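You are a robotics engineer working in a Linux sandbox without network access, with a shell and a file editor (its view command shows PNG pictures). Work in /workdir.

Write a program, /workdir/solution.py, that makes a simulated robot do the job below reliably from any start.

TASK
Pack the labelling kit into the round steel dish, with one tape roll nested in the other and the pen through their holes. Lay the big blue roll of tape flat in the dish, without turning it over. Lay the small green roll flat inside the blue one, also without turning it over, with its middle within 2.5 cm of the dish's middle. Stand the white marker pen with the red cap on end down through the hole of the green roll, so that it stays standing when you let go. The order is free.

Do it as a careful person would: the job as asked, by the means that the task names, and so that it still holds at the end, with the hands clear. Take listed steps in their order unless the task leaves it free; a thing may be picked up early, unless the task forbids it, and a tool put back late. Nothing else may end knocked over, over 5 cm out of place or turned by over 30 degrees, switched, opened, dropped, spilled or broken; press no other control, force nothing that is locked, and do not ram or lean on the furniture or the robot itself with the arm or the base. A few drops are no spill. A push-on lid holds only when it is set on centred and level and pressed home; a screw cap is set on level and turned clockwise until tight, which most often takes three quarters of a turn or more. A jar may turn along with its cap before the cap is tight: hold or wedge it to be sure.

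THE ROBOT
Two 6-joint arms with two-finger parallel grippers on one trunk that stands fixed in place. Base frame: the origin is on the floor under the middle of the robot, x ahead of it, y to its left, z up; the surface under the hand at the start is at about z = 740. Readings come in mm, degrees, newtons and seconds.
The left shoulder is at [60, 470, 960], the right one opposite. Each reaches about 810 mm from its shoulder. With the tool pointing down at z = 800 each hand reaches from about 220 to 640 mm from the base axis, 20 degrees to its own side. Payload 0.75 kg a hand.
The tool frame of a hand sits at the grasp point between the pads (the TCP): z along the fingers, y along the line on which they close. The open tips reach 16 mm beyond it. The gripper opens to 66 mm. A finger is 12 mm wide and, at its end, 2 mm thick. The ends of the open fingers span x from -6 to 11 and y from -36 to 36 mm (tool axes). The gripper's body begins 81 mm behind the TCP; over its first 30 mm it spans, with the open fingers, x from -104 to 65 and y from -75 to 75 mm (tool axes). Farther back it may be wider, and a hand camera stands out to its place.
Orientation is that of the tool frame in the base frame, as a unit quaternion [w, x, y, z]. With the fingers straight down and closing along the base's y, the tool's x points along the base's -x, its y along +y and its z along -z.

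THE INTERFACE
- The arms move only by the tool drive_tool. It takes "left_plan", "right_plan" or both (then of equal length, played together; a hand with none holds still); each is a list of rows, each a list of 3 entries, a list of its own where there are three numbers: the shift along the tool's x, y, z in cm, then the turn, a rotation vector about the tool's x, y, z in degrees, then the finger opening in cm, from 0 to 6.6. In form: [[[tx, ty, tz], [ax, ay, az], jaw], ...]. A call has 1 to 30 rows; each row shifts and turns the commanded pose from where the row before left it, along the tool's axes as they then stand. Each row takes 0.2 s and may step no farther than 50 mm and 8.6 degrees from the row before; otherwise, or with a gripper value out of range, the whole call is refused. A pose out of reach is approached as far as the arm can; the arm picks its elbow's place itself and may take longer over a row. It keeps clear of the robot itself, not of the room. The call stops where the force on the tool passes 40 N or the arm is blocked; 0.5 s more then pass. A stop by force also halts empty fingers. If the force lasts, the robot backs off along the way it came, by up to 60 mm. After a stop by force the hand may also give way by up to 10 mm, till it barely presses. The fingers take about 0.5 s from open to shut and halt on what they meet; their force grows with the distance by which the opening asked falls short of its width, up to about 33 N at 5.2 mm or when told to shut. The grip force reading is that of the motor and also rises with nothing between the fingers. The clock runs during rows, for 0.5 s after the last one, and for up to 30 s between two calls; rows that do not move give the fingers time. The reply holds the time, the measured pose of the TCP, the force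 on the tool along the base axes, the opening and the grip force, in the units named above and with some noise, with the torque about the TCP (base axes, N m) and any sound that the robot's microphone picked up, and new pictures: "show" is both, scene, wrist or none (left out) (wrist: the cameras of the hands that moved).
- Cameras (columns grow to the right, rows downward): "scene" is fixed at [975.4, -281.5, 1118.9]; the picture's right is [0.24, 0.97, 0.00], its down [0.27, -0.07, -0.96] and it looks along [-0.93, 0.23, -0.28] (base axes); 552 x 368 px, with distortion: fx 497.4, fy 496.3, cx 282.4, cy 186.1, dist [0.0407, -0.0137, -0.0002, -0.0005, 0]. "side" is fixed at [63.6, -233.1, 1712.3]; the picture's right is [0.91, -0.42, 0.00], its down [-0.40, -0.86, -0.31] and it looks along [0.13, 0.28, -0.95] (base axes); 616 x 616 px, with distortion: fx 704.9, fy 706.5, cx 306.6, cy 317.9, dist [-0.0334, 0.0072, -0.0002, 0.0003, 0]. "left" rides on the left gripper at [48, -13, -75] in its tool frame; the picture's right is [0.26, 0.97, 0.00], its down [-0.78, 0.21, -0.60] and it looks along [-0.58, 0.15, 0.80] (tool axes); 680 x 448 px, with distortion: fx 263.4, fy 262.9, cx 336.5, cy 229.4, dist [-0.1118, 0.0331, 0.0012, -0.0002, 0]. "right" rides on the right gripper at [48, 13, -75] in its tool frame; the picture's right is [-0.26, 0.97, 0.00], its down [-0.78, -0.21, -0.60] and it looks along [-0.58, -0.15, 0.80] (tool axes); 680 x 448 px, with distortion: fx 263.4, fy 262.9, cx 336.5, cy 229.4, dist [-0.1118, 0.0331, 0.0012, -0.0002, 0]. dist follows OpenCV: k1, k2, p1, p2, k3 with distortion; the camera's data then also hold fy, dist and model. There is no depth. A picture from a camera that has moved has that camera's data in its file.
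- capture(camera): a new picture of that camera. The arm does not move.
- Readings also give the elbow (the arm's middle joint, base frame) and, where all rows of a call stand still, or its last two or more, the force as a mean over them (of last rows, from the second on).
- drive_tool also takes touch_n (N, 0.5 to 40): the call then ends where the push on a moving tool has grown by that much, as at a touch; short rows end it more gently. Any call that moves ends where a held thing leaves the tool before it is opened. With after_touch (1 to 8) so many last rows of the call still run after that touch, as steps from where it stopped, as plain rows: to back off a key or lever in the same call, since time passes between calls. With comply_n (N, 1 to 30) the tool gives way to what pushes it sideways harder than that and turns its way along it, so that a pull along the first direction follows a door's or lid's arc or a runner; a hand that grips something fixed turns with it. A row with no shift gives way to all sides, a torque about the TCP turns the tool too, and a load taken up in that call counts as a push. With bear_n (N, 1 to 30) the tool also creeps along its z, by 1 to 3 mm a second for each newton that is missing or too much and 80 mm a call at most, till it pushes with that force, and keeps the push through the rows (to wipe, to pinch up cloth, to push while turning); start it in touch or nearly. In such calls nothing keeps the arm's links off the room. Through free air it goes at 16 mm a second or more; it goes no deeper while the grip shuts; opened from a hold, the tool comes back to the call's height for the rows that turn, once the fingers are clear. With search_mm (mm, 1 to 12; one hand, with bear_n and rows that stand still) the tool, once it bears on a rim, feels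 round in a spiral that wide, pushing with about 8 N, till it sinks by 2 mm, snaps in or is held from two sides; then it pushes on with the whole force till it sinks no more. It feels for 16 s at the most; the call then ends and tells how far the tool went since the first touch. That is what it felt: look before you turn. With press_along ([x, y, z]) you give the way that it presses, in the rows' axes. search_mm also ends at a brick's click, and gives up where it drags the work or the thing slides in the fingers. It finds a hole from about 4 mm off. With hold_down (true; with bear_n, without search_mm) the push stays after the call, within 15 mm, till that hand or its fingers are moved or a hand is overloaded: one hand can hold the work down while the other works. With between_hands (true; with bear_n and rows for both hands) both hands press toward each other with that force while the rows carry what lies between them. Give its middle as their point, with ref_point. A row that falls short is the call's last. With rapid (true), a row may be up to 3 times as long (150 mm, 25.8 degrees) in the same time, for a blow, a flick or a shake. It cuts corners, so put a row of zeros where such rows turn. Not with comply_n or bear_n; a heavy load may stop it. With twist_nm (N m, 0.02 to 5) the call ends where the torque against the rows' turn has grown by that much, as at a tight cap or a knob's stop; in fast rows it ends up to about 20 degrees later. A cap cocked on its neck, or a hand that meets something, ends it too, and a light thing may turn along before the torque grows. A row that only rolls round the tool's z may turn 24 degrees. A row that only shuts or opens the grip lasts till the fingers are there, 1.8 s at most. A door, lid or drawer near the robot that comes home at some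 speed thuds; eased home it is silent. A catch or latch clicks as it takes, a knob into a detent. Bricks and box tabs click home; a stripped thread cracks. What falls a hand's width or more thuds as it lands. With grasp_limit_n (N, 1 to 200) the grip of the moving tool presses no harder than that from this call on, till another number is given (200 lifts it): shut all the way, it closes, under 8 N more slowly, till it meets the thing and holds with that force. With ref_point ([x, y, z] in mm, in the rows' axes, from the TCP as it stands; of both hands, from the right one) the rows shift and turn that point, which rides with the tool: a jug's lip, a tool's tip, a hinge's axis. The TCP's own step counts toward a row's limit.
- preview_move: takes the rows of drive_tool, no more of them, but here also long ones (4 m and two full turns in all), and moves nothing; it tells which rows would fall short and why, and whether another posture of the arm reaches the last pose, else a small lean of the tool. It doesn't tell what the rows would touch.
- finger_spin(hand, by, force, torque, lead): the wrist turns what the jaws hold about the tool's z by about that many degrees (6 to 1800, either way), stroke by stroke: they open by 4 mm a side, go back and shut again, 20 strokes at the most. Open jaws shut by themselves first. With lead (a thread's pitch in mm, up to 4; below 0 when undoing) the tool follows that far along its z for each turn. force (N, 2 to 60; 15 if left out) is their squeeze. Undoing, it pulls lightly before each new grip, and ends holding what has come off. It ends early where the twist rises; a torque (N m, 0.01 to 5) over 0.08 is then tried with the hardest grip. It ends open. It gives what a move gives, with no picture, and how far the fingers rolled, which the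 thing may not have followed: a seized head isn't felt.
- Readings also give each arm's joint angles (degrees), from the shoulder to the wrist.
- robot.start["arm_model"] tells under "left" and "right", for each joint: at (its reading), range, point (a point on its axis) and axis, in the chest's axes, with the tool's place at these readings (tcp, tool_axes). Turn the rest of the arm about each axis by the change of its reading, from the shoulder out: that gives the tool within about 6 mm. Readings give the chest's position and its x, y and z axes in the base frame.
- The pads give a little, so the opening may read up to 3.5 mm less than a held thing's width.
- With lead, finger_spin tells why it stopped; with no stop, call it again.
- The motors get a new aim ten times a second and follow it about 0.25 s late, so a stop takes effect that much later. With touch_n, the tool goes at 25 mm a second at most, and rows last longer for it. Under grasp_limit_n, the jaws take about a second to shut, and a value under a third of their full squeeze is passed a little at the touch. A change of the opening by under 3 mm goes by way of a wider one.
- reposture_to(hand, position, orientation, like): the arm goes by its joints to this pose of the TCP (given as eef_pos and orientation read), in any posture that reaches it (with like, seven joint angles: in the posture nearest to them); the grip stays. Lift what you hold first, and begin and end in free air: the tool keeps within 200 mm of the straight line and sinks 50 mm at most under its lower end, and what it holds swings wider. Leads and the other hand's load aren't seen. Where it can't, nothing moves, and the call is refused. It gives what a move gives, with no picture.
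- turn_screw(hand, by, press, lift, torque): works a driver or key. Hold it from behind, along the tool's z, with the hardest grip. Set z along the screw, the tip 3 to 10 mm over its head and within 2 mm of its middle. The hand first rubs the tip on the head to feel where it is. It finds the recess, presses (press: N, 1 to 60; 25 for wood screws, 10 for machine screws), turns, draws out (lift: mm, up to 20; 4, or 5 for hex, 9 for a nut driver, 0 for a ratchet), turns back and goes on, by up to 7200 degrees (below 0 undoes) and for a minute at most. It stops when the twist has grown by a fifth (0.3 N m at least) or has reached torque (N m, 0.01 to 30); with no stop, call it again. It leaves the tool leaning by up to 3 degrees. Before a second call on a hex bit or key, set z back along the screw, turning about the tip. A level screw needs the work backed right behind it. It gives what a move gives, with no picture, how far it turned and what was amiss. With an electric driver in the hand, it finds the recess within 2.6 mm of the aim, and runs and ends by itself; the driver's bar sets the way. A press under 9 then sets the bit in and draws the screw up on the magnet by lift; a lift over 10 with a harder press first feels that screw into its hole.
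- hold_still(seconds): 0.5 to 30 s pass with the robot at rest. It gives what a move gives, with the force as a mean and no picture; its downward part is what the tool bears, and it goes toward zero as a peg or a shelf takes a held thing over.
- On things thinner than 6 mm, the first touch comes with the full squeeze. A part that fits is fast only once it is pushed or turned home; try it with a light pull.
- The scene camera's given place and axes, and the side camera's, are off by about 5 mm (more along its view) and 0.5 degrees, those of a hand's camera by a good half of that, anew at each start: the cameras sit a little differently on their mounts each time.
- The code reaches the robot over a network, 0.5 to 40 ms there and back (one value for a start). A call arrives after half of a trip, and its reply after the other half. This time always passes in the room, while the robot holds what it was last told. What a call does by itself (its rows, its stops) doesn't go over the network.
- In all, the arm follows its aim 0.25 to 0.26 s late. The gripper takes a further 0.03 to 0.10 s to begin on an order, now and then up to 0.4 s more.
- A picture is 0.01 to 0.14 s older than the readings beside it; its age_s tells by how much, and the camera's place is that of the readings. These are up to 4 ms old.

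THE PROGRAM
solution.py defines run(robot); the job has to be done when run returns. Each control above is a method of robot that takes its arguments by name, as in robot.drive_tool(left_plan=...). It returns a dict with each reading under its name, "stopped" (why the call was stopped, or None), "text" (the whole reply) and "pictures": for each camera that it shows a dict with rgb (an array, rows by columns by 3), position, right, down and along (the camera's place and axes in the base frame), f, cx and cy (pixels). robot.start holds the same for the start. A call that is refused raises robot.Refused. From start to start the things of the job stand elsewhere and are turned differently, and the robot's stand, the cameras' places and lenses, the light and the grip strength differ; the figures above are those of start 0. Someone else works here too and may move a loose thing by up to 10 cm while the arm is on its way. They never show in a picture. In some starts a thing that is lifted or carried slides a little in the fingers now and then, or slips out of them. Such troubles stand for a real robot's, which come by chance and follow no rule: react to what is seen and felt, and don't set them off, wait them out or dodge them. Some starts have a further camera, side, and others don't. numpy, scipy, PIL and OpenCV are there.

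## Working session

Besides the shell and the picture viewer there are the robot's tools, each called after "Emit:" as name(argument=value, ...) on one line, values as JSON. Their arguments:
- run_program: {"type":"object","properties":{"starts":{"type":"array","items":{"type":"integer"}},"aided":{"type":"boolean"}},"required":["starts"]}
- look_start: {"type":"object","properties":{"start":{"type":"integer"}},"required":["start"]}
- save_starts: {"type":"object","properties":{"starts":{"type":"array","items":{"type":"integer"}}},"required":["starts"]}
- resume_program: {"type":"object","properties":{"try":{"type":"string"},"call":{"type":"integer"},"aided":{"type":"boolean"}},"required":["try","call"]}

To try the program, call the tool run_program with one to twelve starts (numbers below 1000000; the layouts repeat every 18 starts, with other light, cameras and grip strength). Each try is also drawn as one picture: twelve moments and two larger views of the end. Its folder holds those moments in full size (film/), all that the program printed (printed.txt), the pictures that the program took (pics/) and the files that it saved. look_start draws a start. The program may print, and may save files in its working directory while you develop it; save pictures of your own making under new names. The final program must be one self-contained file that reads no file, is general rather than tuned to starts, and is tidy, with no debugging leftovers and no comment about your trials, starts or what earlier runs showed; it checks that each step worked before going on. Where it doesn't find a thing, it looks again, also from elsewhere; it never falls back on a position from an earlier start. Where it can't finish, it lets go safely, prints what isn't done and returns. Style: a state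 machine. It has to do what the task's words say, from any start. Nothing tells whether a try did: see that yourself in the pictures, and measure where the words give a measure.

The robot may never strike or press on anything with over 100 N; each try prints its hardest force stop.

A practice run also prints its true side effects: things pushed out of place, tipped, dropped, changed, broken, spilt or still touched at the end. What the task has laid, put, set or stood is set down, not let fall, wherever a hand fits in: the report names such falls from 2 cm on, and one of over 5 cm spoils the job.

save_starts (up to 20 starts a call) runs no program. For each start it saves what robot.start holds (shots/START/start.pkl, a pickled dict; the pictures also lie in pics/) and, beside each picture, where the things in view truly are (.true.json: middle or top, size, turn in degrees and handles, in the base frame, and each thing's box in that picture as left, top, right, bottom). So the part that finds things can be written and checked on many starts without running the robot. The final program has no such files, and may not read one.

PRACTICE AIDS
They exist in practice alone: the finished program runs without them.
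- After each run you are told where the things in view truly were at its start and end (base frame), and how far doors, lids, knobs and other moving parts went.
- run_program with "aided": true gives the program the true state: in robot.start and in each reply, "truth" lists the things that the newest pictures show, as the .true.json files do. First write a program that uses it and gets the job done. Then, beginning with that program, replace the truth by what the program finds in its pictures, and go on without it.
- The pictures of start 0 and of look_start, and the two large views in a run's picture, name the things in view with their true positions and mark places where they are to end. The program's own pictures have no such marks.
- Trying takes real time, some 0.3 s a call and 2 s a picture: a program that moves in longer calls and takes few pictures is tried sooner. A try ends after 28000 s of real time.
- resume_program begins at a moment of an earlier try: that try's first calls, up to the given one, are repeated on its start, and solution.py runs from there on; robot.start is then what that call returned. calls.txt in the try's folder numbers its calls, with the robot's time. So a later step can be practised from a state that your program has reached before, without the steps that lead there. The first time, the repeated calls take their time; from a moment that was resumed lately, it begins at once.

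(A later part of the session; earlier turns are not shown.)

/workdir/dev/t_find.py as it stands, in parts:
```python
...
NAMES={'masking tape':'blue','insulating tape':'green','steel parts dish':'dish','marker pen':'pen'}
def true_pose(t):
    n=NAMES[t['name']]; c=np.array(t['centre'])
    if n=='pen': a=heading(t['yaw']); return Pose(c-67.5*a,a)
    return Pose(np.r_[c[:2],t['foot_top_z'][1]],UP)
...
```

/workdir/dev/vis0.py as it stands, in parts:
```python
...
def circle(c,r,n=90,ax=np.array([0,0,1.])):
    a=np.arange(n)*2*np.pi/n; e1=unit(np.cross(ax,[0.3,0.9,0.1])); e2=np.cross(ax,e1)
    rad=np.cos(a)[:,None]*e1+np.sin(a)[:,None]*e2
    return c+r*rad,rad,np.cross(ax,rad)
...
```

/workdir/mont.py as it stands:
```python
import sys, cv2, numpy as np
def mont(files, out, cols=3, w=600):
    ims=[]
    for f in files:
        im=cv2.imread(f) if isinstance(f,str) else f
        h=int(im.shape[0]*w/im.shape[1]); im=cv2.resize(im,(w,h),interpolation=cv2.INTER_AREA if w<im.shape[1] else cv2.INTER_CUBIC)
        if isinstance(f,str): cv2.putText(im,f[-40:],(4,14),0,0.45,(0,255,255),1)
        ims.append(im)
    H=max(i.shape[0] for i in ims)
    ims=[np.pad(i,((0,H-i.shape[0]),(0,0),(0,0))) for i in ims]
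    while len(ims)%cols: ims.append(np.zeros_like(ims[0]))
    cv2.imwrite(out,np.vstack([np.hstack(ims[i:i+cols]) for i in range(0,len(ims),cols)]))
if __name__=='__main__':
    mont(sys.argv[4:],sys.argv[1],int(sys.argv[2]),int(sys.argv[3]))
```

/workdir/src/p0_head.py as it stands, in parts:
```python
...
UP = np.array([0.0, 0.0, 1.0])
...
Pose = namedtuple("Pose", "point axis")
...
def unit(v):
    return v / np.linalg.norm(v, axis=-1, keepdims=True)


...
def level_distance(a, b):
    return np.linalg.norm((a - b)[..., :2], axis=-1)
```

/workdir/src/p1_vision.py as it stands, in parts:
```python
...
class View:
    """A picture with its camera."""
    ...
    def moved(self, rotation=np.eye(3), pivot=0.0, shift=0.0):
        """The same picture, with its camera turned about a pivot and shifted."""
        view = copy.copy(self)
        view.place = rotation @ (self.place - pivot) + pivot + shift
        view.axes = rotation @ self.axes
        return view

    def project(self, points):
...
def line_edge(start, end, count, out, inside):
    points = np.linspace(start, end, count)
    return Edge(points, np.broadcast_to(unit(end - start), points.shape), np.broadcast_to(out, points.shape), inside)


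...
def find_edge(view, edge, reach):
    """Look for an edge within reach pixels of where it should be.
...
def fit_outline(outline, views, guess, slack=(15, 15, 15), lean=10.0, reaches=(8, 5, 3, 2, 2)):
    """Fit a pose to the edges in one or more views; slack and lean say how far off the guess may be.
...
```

View /workdir/v/a.png

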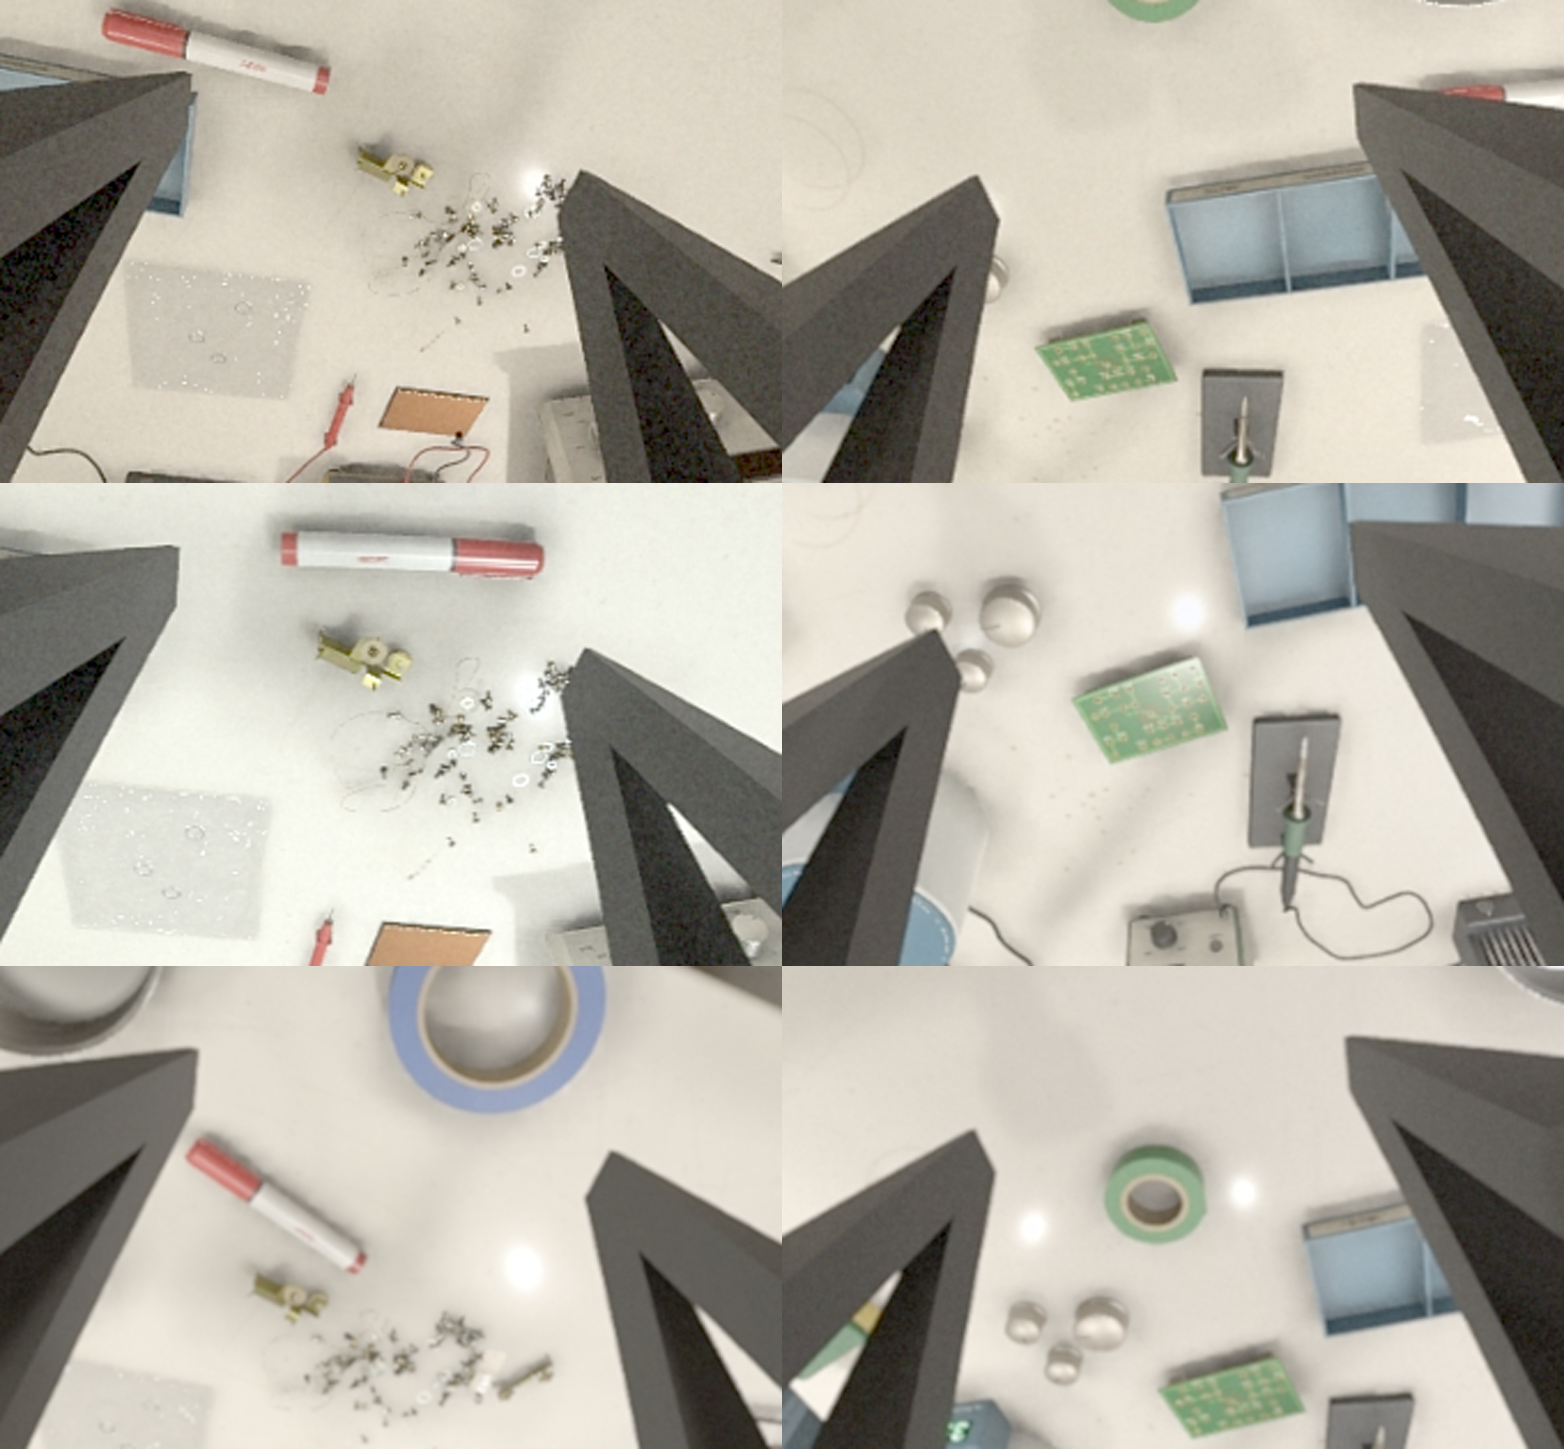

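```bash
cd /workdir; cat > dev/tips1.py <<'E'
import sys; sys.path.insert(0,'..')
from t_find import *
from mont import mont
from scipy.optimize import least_squares
np.set_printoptions(precision=2)
V=[]
for s in list(range(18))+list(range(100,118)):
    st=pickle.load(open(f'../shots/{s}/start.pkl','rb'))
    for h in ('left','right'):
        R=Rotation.from_quat(np.roll(st[h+'_orientation'],-1)).as_matrix(); p=np.array(st[h+'_eef_pos'])
        V.append((s,h,View(st['pictures'][h]).moved(R.T,p,-p),st[h+'_opening']))
def lines(P,op):
    out={}
    for sd in (-1,1):
        f=lambda x,y,z: np.array([x,sd*(op/2+y),z])
        out[f'tip{sd}']=(f(P[0],0,P[2]),f(P[1],0,P[2]),6,np.array([0,-sd,1.]))
        out[f'in{sd}']=(f(P[3],0,12),f(P[4],0,-16),14,np.array([-1,-sd,0.]))
        out[f'out{sd}']=(f(P[5],P[6],12),f(P[7],P[8],-4),12,np.array([1,0,.5]))
    return out
def outline(P,op):
    return lambda pose,eye:{k:line_edge(a+pose.point,b+pose.point,n,o,'dark') for k,(a,b,n,o) in lines(P,op).items()}
P=np.array([-4,4,16,-6.5,-10,6.5,2,9,7.5])
def draw(P,offs,idx):
    ims=[]
    for i in idx:
        s,h,v,op=V[i]; im=(255*(v.rgb[120:330,170:510,::-1]/255.)**0.5).astype(np.uint8); im=cv2.resize(im,None,fx=2.3,fy=2.3,interpolation=cv2.INTER_CUBIC)
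        for e in outline(P,op)(Pose(offs[i],UP),0).values():
            for u in v.project(e.points): cv2.circle(im,tuple(((u-[170,120]+.5)*2.3-.5).round().astype(int)),2,(0,0,255),-1)
        ims.append(im)
    mont(ims,'../v/a.png',2,782)
offs=np.zeros((len(V),3))
for it in range(6):
    data=[]
    for i,(s,h,v,op) in enumerate(V):
        pose,sh=fit_outline(outline(P,op),[v],Pose(np.zeros(3),UP),(3,3,3),0.01,(16,12,8,5,3,2) )
        offs[i]=pose.point
        d={}
        for k,e in outline(P,op)(pose,0).items():
            pts,n,f=find_edge(v,e,8 if it<3 else 2); d[k]=f
        data.append(d)
    def res(x):
        P=x[:9]; O=x[9:].reshape(-1,3); r=[]
        for (s,h,v,op),d,o in zip(V,rays,O):
            for k,(a,b,n,_) in lines(P,op).items():
                if len(d[k]): r.append(d[k]@unit(np.cross(a+o-v.place,b-a))*263)
        return np.concatenate(r+[O.ravel()/3*0.3,[(P[1]-P[0]-8)*10,(P[1]+P[0])*10]])
    rays=[{k:(V[i][2].rays(f) if len(f) else f) for k,f in d.items()} for i,d in enumerate(data)]
    from scipy.sparse import lil_matrix
    cnt=[sum(len(f) for f in d.values()) for d in rays]; N=sum(cnt)+3*len(V)+2; S=lil_matrix((N,9+3*len(V))); S[:,:9]=1; c=0
    for i,n in enumerate(cnt): S[c:c+n,9+3*i:12+3*i]=1; c+=n
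    for j in range(3*len(V)): S[c+j,9+j]=1
    r=least_squares(res,np.r_[P,offs.ravel()],loss='soft_l1',f_scale=0.5,jac_sparsity=S,max_nfev=25)
    P=r.x[:9]; offs=r.x[9:].reshape(-1,3)
    print(it,P,np.median(abs(r.fun)),offs.mean(0),offs.std(0),abs(offs).max(0))
print(offs[0::2].mean(0),offs[1::2].mean(0))
draw(P,offs,[2,3,4,5,10,11])
E
cd dev; time python3 tips1.py
```

```text
0 [-4.    4.   16.34 -3.29 -8.62  8.25  3.48 11.45 10.4 ] 0.308012682681732 [ 0.32 -0.05  0.13] [1.97 1.73 2.76] [6.09 4.91 8.23]
1 [-4.    4.   15.66 -2.45 -7.8   8.94  3.14 12.16 10.06] 0.2957212608052998 [ 0.33 -0.05  0.05] [2.08 1.86 2.65] [5.1  4.94 6.34]
2 [-4.    4.   15.06 -1.91 -7.24  9.31  2.98 12.56  9.81] 0.2930015261005578 [ 0.    0.03 -0.01] [2.13 1.9  3.24] [ 4.7   5.7  16.57]
3 [-4.    4.   15.12 -1.83 -7.54  9.35  2.74 12.57  9.66] 0.18884927319485553 [-0.03 -0.01  0.04] [1.92 1.72 1.98] [4.53 4.05 4.47]
4 [-4.    4.   15.13 -1.79 -7.56  9.36  2.75 12.62  9.55] 0.18492390801012124 [-0.03 -0.01  0.06] [1.89 1.7  1.94] [4.53 4.09 4.27]
5 [-4.    4.   15.16 -1.81 -7.58  9.36  2.74 12.6   9.57] 0.18516187802705475 [-0.04 -0.01  0.06] [1.89 1.7  1.93] [4.55 4.06 4.42]
[-0.13 -0.48  0.03] [0.06 0.45 0.09]
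real	0m34.533s
user	0m34.068s
sys	0m0.560s
```

View /workdir/v/a.png

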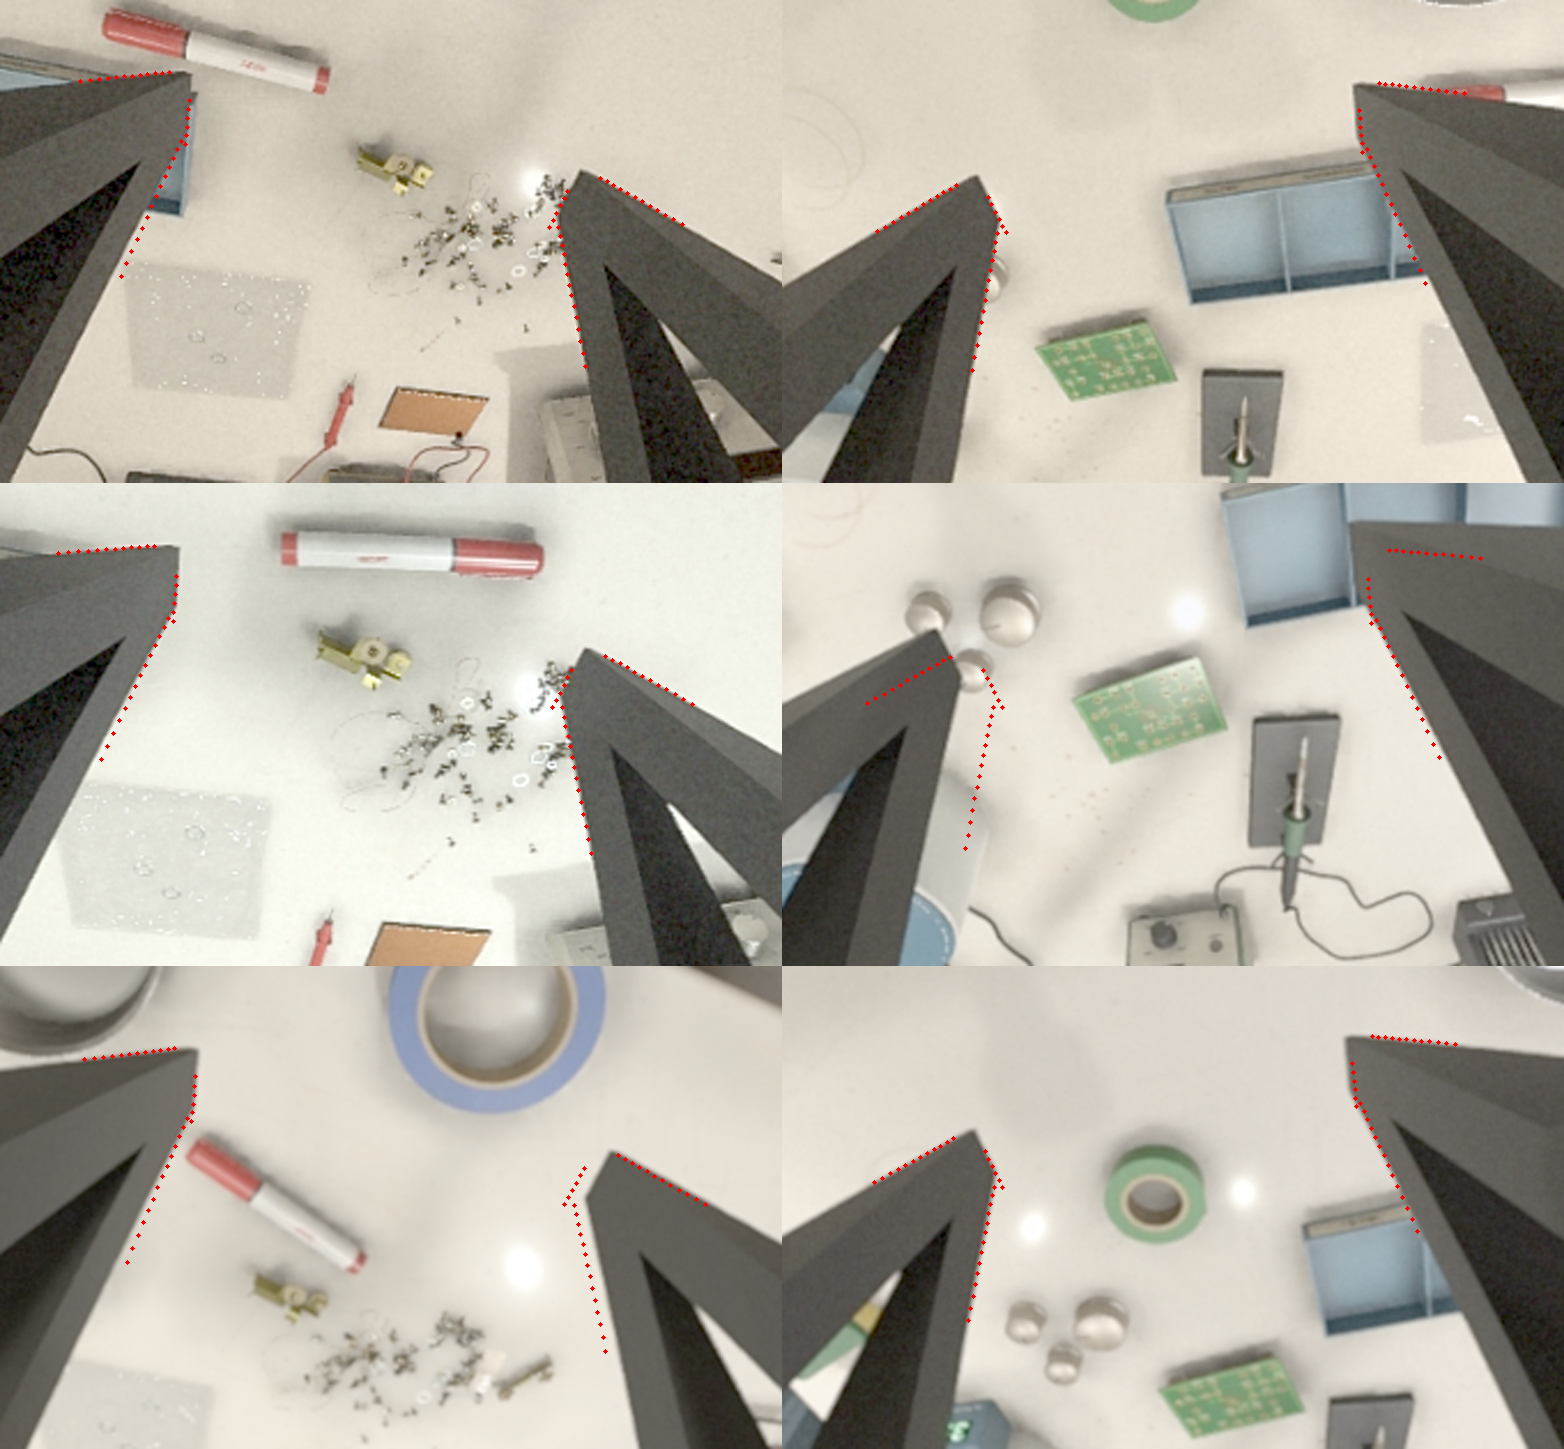

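```bash
cd /workdir/dev; sed -i 's/^P=np.array(.*/P=np.array([0,8,15.2,-1.8,-7.6,9.4,2.7,12.6,9.6])/; s/(3,3,3),0.01,(16,12,8,5,3,2) /(20,20,20),0.01,(24,16,8,5,3,2)/; s/(P\[1\]+P\[0\])\*10/P[0]*10/; s/8 if it<3 else 2/3/; s/range(6):/range(3):/' tips1.py; cat >> tips1.py <<'E'
for i,(s,h,v,op) in enumerate(V):
    pose,sh=fit_outline(outline(P,op),[v],Pose(np.zeros(3),UP),(20,20,20),0.01,(24,16,8,5,3,2))
    if min(sh.values())<0.8: print(s,h,pose.point,np.array(list(sh.values())))
E
python3 tips1.py
```

```text
0 [-0.    8.   15.59 -1.9  -7.6   9.32  3.21 12.5  10.28] 0.20373799940475648 [ 0.01 -0.15  0.12] [2.35 2.05 2.97] [6.67 6.55 8.69]
1 [ 0.    8.   15.59 -1.89 -7.56  9.32  3.26 12.51 10.28] 0.21270354069280073 [-0.   -0.15  0.15] [2.35 2.05 3.  ] [6.66 6.55 8.68]
2 [ 0.    8.   15.58 -1.89 -7.55  9.33  3.22 12.52 10.25] 0.20806630758182704 [-0.   -0.15  0.14] [2.35 2.05 3.  ] [6.65 6.55 8.69]
[-0.11 -0.74  0.37] [ 0.1   0.45 -0.08]
0 left [-0.98  2.38  5.2 ] [1.   0.21 1.   0.83 1.   1.  ]
0 right [-3.74 -0.06  2.43] [1.   1.   1.   0.   0.36 1.  ]
1 left [ 0.16 -0.95  1.46] [0.83 0.14 0.92 1.   0.93 1.  ]
1 right [-2.05 -0.57  3.54] [1.   1.   1.   1.   0.29 0.92]
2 left [ 2.17 -1.78 -1.57] [1.   0.29 1.   0.67 1.   1.  ]
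2 right [ 6.66 -1.7  -2.91] [1.   0.57 1.   1.   0.21 0.92]
3 left [-4.37  0.75  1.29] [0.17 0.29 1.   1.   1.   1.  ]
3 right [1.65 0.77 1.  ] [1.   0.93 1.   0.   0.43 1.  ]
4 left [ 0.55  0.36 -2.34] [1.   0.29 1.   1.   1.   1.  ]
4 right [ 1.91 -0.57 -1.92] [1.   1.   1.   0.   0.36 0.92]
5 left [ 2.19  2.54 -5.47] [1.   0.21 1.   1.   0.93 1.  ]
5 right [-0.47 -0.23  5.2 ] [1.   1.   1.   0.   0.36 1.  ]
6 left [-1.44 -1.62 -2.3 ] [0.17 0.36 1.   0.83 0.93 1.  ]
6 right [ 3.16 -0.56  1.59] [1.   0.64 1.   1.   0.21 1.  ]
7 left [-4.46 -1.43  7.6 ] [0.   0.36 1.   1.   0.86 0.92]
7 right [ 1.25 -3.09 -1.12] [1.   0.93 1.   0.   0.36 0.92]
8 left [ 2.21  1.67 -2.61] [1.   0.36 0.08 1.   1.   1.  ]
8 right [ 2.62  1.59 -1.24] [0.   1.   1.   1.   0.21 0.83]
9 left [-1.36  1.72  1.23] [0.83 0.29 0.92 1.   0.93 1.  ]
9 right [-4.37  2.05 -0.31] [1.   1.   1.   0.   0.43 0.92]
10 left [-0.98 -0.15  0.29] [1.   0.29 1.   1.   0.93 1.  ]
10 right [-0.43 -3.65  2.91] [1.   1.   1.   1.   0.21 0.67]
11 left [ 0.9  -0.24  3.29] [0.17 0.57 1.   1.   0.86 1.  ]
11 right [-0.42  0.32 -0.49] [1.   1.   1.   0.   0.29 1.  ]
12 left [-0.49  2.1   2.72] [1.   0.36 1.   0.67 0.93 1.  ]
12 right [-3.61  0.84  3.48] [0.83 1.   1.   0.   0.36 0.75]
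13 left [-0.64 -2.57  0.02] [0.   0.43 1.   1.   1.   1.  ]
13 right [ 1.07 -0.12 -3.99] [1.   0.86 1.   0.17 0.29 1.  ]
14 left [-4.65 -3.02  2.  ] [1.   0.29 1.   1.   1.   1.  ]
14 right [ 2.47 -3.06 -3.89] [0.   1.   1.   1.   0.21 0.92]
15 left [-0.9  -2.48 -3.03] [1.   0.29 1.   0.17 1.   0.5 ]
15 right [-2.42  4.23 -0.77] [1.   1.   1.   0.   0.29 0.67]
16 left [-3.49  0.04  0.08] [1.   0.21 1.   0.5  0.86 0.92]
16 right [-0.95  0.64 -3.01] [1.   1.   1.   0.   0.36 0.83]
17 left [-0.38 -2.69  3.19] [0.   0.5  0.83 1.   1.   1.  ]
17 right [-0.05  1.31  0.34] [1.   1.   1.   0.   0.29 0.92]
100 left [ 1.64 -2.99  1.31] [1.   0.21 1.   0.83 0.93 1.  ]
100 right [ 1.45  1.86 -2.  ] [1.   1.   1.   0.   0.36 1.  ]
101 left [ 2.52 -2.7  -0.02] [1.   0.43 1.   0.   0.93 1.  ]
101 right [ 1.47  0.68 -1.07] [1.   1.   1.   1.   0.29 1.  ]
102 left [-1.63  0.27  0.85] [1.   0.21 1.   1.   1.   1.  ]
102 right [-1.99 -1.76 -3.97] [1.   1.   1.   0.   0.29 1.  ]
103 left [ 1.53 -1.83  1.5 ] [1.   0.36 1.   0.83 0.86 1.  ]
103 right [-1.44 -2.08  1.47] [1.   0.86 1.   1.   0.14 1.  ]
104 left [ 3.4  -6.39 -1.97] [1.   0.14 1.   1.   1.   1.  ]
104 right [-1.04 -0.57  3.54] [0.67 1.   1.   0.   0.29 0.92]
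105 left [-0.63  0.57  2.  ] [0.   0.29 1.   1.   0.86 1.  ]
105 right [-2.54  3.02  4.27] [1.   0.93 1.   0.83 0.29 0.92]
106 left [-1.58 -1.57  1.78] [1.   0.5  1.   1.   1.   0.92]
106 right [ 4.49 -0.95 -2.61] [0.5  1.   1.   1.   0.43 0.75]
107 left [ 1.98  1.94 -3.71] [1.   0.21 0.92 1.   0.64 1.  ]
107 right [-0.94  0.32 -1.12] [1.   1.   1.   0.   0.29 0.92]
108 left [-0.21 -0.38 -3.15] [0.   0.36 1.   0.83 1.   1.  ]
108 right [ 0.7  -0.35 -1.12] [1.   0.86 0.67 0.   0.36 0.5 ]
109 left [-0.    2.47 -2.97] [1.   0.21 0.92 0.   0.93 1.  ]
109 right [ 2.04  2.14 -0.06] [1.   1.   1.   1.   0.36 1.  ]
110 left [ 2.16 -1.63 -2.79] [0.83 0.29 0.83 0.17 1.   1.  ]
110 right [-1.58  2.48  2.27] [1.   1.   1.   1.   0.29 1.  ]
111 left [-1.37 -2.74 -4.93] [0.17 0.29 0.75 1.   1.   1.  ]
111 right [ 0.3   1.41 -2.67] [1.   0.93 1.   1.   0.21 1.  ]
112 left [-2.75 -1.63  3.19] [1.   0.36 1.   0.83 1.   1.  ]
112 right [-1.83  1.81 -0.05] [1.   0.93 1.   0.   0.29 0.83]
113 left [ 2.2  -1.51 -1.35] [0.   0.36 1.   1.   1.   1.  ]
113 right [-3.08  4.85  2.95] [1.  1.  1.  0.  0.5 1. ]
114 left [-0.55 -0.    1.99] [0.83 0.36 0.83 1.   1.   1.  ]
114 right [ 4.07  3.6  -4.28] [1.   1.   1.   0.   0.57 0.67]
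115 left [ 1.64 -0.49  1.38] [1.   0.21 0.92 1.   0.86 1.  ]
115 right [ 0.16 -0.48  1.25] [1.   1.   1.   1.   0.29 0.83]
116 left [-1.77  2.3   8.96] [1.   0.21 0.92 1.   0.93 1.  ]
116 right [-2.32  0.11  3.42] [1.   1.   1.   1.   0.14 1.  ]
117 left [ 4.07 -3.17  4.37] [0.   0.5  0.67 1.   1.   1.  ]
117 right [ 2.94  1.35 -3.81] [1.   1.   0.58 1.   0.36 1.  ]
```

View /workdir/v/a.png

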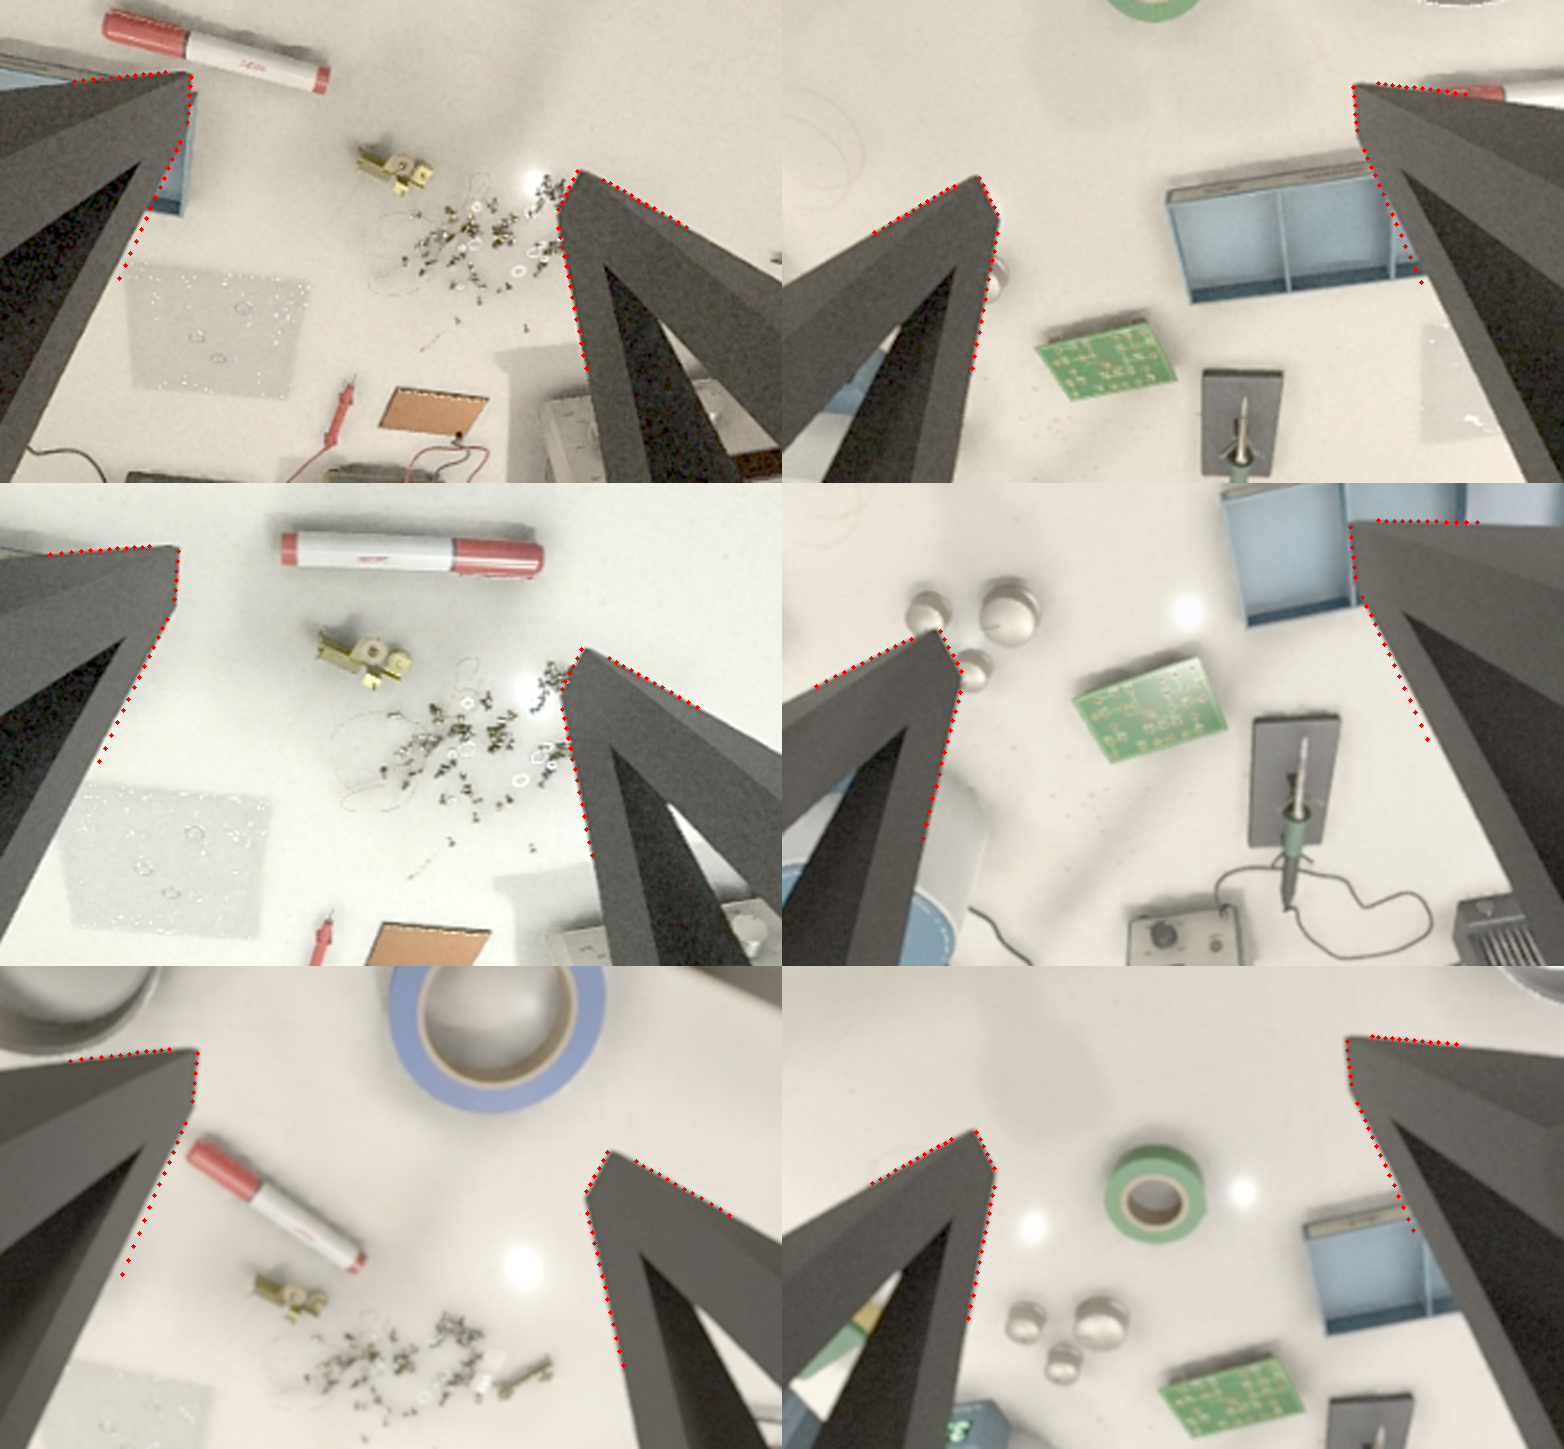

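```bash
cd /workdir/dev; sed -i 's/^P=np.array(.*/P=np.array([0,8,15.6,-1.9,-7.6,9.3,3.2,12.5,10.2,0,1])/; s/f(P\[3\],0,12),f(P\[4\],0,-16)/f(P[3],P[9],12),f(P[4],P[10],-16)/; s/x\[:9\]/x[:11]/g; s/x\[9:\]/x[11:]/g; s/(N,9+3/(N,11+3/; s/S\[:,:9\]/S[:,:11]/; s/9+3\*i:12+3\*i/11+3*i:14+3*i/; s/S\[c+j,9+j\]/S[c+j,11+j]/; s/min(sh.values())<0.8/np.mean(list(sh.values()))<0.8/; s/range(3):/range(4):/; s/max_nfev=25/max_nfev=60/' tips1.py; python3 tips1.py
```

```text
0 [  0.     8.    16.29  -2.93 -13.11   8.71   5.38  12.01  12.08   0.36   3.22] 0.1473760113450195 [ 0.01 -0.2   0.08] [2.47 2.   3.03] [6.98 6.34 8.43]
1 [ -0.     8.    16.25  -3.08 -13.34   8.69   5.54  11.96  12.3    0.44   3.32] 0.15370278934551332 [ 0.01 -0.19  0.01] [2.46 2.   3.04] [6.94 6.32 8.39]
2 [ -0.     8.    16.28  -3.11 -13.36   8.69   5.57  11.96  12.32   0.44   3.32] 0.15211854709180955 [ 0.02 -0.19 -0.02] [2.46 2.   3.04] [6.94 6.32 8.3 ]
3 [ -0.     8.    16.28  -3.11 -13.36   8.68   5.59  11.95  12.32   0.44   3.32] 0.15274883233703074 [ 0.02 -0.19 -0.02] [2.47 2.   3.04] [6.95 6.32 8.28]
[-0.04 -0.42  0.05] [ 0.08  0.03 -0.1 ]
8 left [ 2.4   2.05 -2.86] [0.   1.   0.08 1.   1.   1.  ]
15 right [-3.05  3.46  0.25] [1.   1.   1.   0.   0.86 0.  ]
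108 right [ 0.43 -0.98 -0.18] [0.83 1.   0.75 1.   0.79 0.42]
111 left [-2.03 -1.91 -3.94] [0.   0.86 0.   1.   1.   1.  ]
114 left [-0.46  0.3   1.6 ] [0.17 0.5  0.75 1.   1.   1.  ]
```

```bash
cd /workdir; ls runs/004_start9 runs/004_start9/film; cat > dev/lay.py <<'E'
from t_find import *
def layout(s):
    T={}
    for f in glob.glob(f'../shots/{s}/pics/*.true.json'):
        for t in json.load(open(f))['things']:
            if t['name'] in NAMES: T[NAMES[t['name']]]=true_pose(t)
    return T
if __name__=='__main__':
  L,R=np.array([60,470,0]),np.array([60,-470,0])
  for s in range(18):
    T=layout(s); pc=T['pen'].point+77*T['pen'].axis
    print(s,'dish',T['dish'].point[:2],'L %d R %d'%(level_distance(L,T['dish'].point),level_distance(R,T['dish'].point)),'blue L %d R %d'%(level_distance(L,T['blue'].point),level_distance(R,T['blue'].point)),'green R %d'%level_distance(R,T['green'].point),'pen L %d R %d'%(level_distance(L,pc),level_distance(R,pc)),T['pen'].axis[:2])
E
cd dev; python3 lay.py; cd ..; python3 mont.py v/a.png 2 780 $(ls runs/004_start9/film/*.png | sed -n '3p;4p;5p;9p')
```

```text
runs/004_start9:
calls.txt
film
film.png
log.pkl
pics
printed.txt
solution.py

runs/004_start9/film:
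00_0s.png
01_12s.png
02_18s.png
03_35s.png
04_41s.png
05_54s.png
06_60s.png
07_75s.png
08_81s.png
09_95s.png
10_102s.png
11_107s.png
0 dish [ 284. -115.] L 626 R 419 blue L 338 R 702 green R 270 pen L 507 R 603 [ 1.  -0.1]
1 dish [305. -10.] L 538 R 521 blue L 367 R 700 green R 407 pen L 589 R 630 [-0.1 -1. ]
2 dish [280. -60.] L 573 R 465 blue L 371 R 671 green R 394 pen L 437 R 732 [-0.2  1. ]
3 dish [303.   5.] L 524 R 533 blue L 329 R 799 green R 405 pen L 492 R 725 [ 0. -1.]
4 dish [278. -24.] L 539 R 496 blue L 355 R 709 green R 373 pen L 427 R 733 [0. 1.]
5 dish [394.  28.] L 554 R 599 blue L 374 R 801 green R 530 pen L 554 R 803 [-0.4 -0.9]
6 dish [468. -33.] L 647 R 597 blue L 461 R 813 green R 435 pen L 557 R 863 [0. 1.]
7 dish [271. -20.] L 533 R 497 blue L 333 R 692 green R 355 pen L 520 R 642 [ 0. -1.]
8 dish [291. -11.] L 533 R 513 blue L 375 R 749 green R 397 pen L 584 R 611 [ 0.1 -1. ]
9 dish [338. -79.] L 615 R 479 blue L 288 R 785 green R 327 pen L 459 R 675 [-0.3  1. ]
10 dish [265. -67.] L 574 R 452 blue L 356 R 680 green R 353 pen L 486 R 675 [ 0.3 -0.9]
11 dish [320.  24.] L 516 R 558 blue L 328 R 739 green R 336 pen L 562 R 641 [ 0. -1.]
12 dish [263. -10.] L 521 R 502 blue L 330 R 699 green R 363 pen L 558 R 568 [-0.2 -1. ]
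13 dish [360.   0.] L 557 R 557 blue L 276 R 800 green R 392 pen L 480 R 720 [0.6 0.8]
14 dish [302. -49.] L 572 R 485 blue L 386 R 714 green R 396 pen L 496 R 591 [1. 0.]
15 dish [283. -27.] L 544 R 495 blue L 368 R 677 green R 426 pen L 583 R 598 [-0. -1.]
16 dish [279. -19.] L 535 R 501 blue L 347 R 673 green R 343 pen L 432 R 705 [ 0.2 -1. ]
17 dish [380.  30.] L 544 R 593 blue L 332 R 736 green R 445 pen L 444 R 763 [-0.3 -1. ]
```

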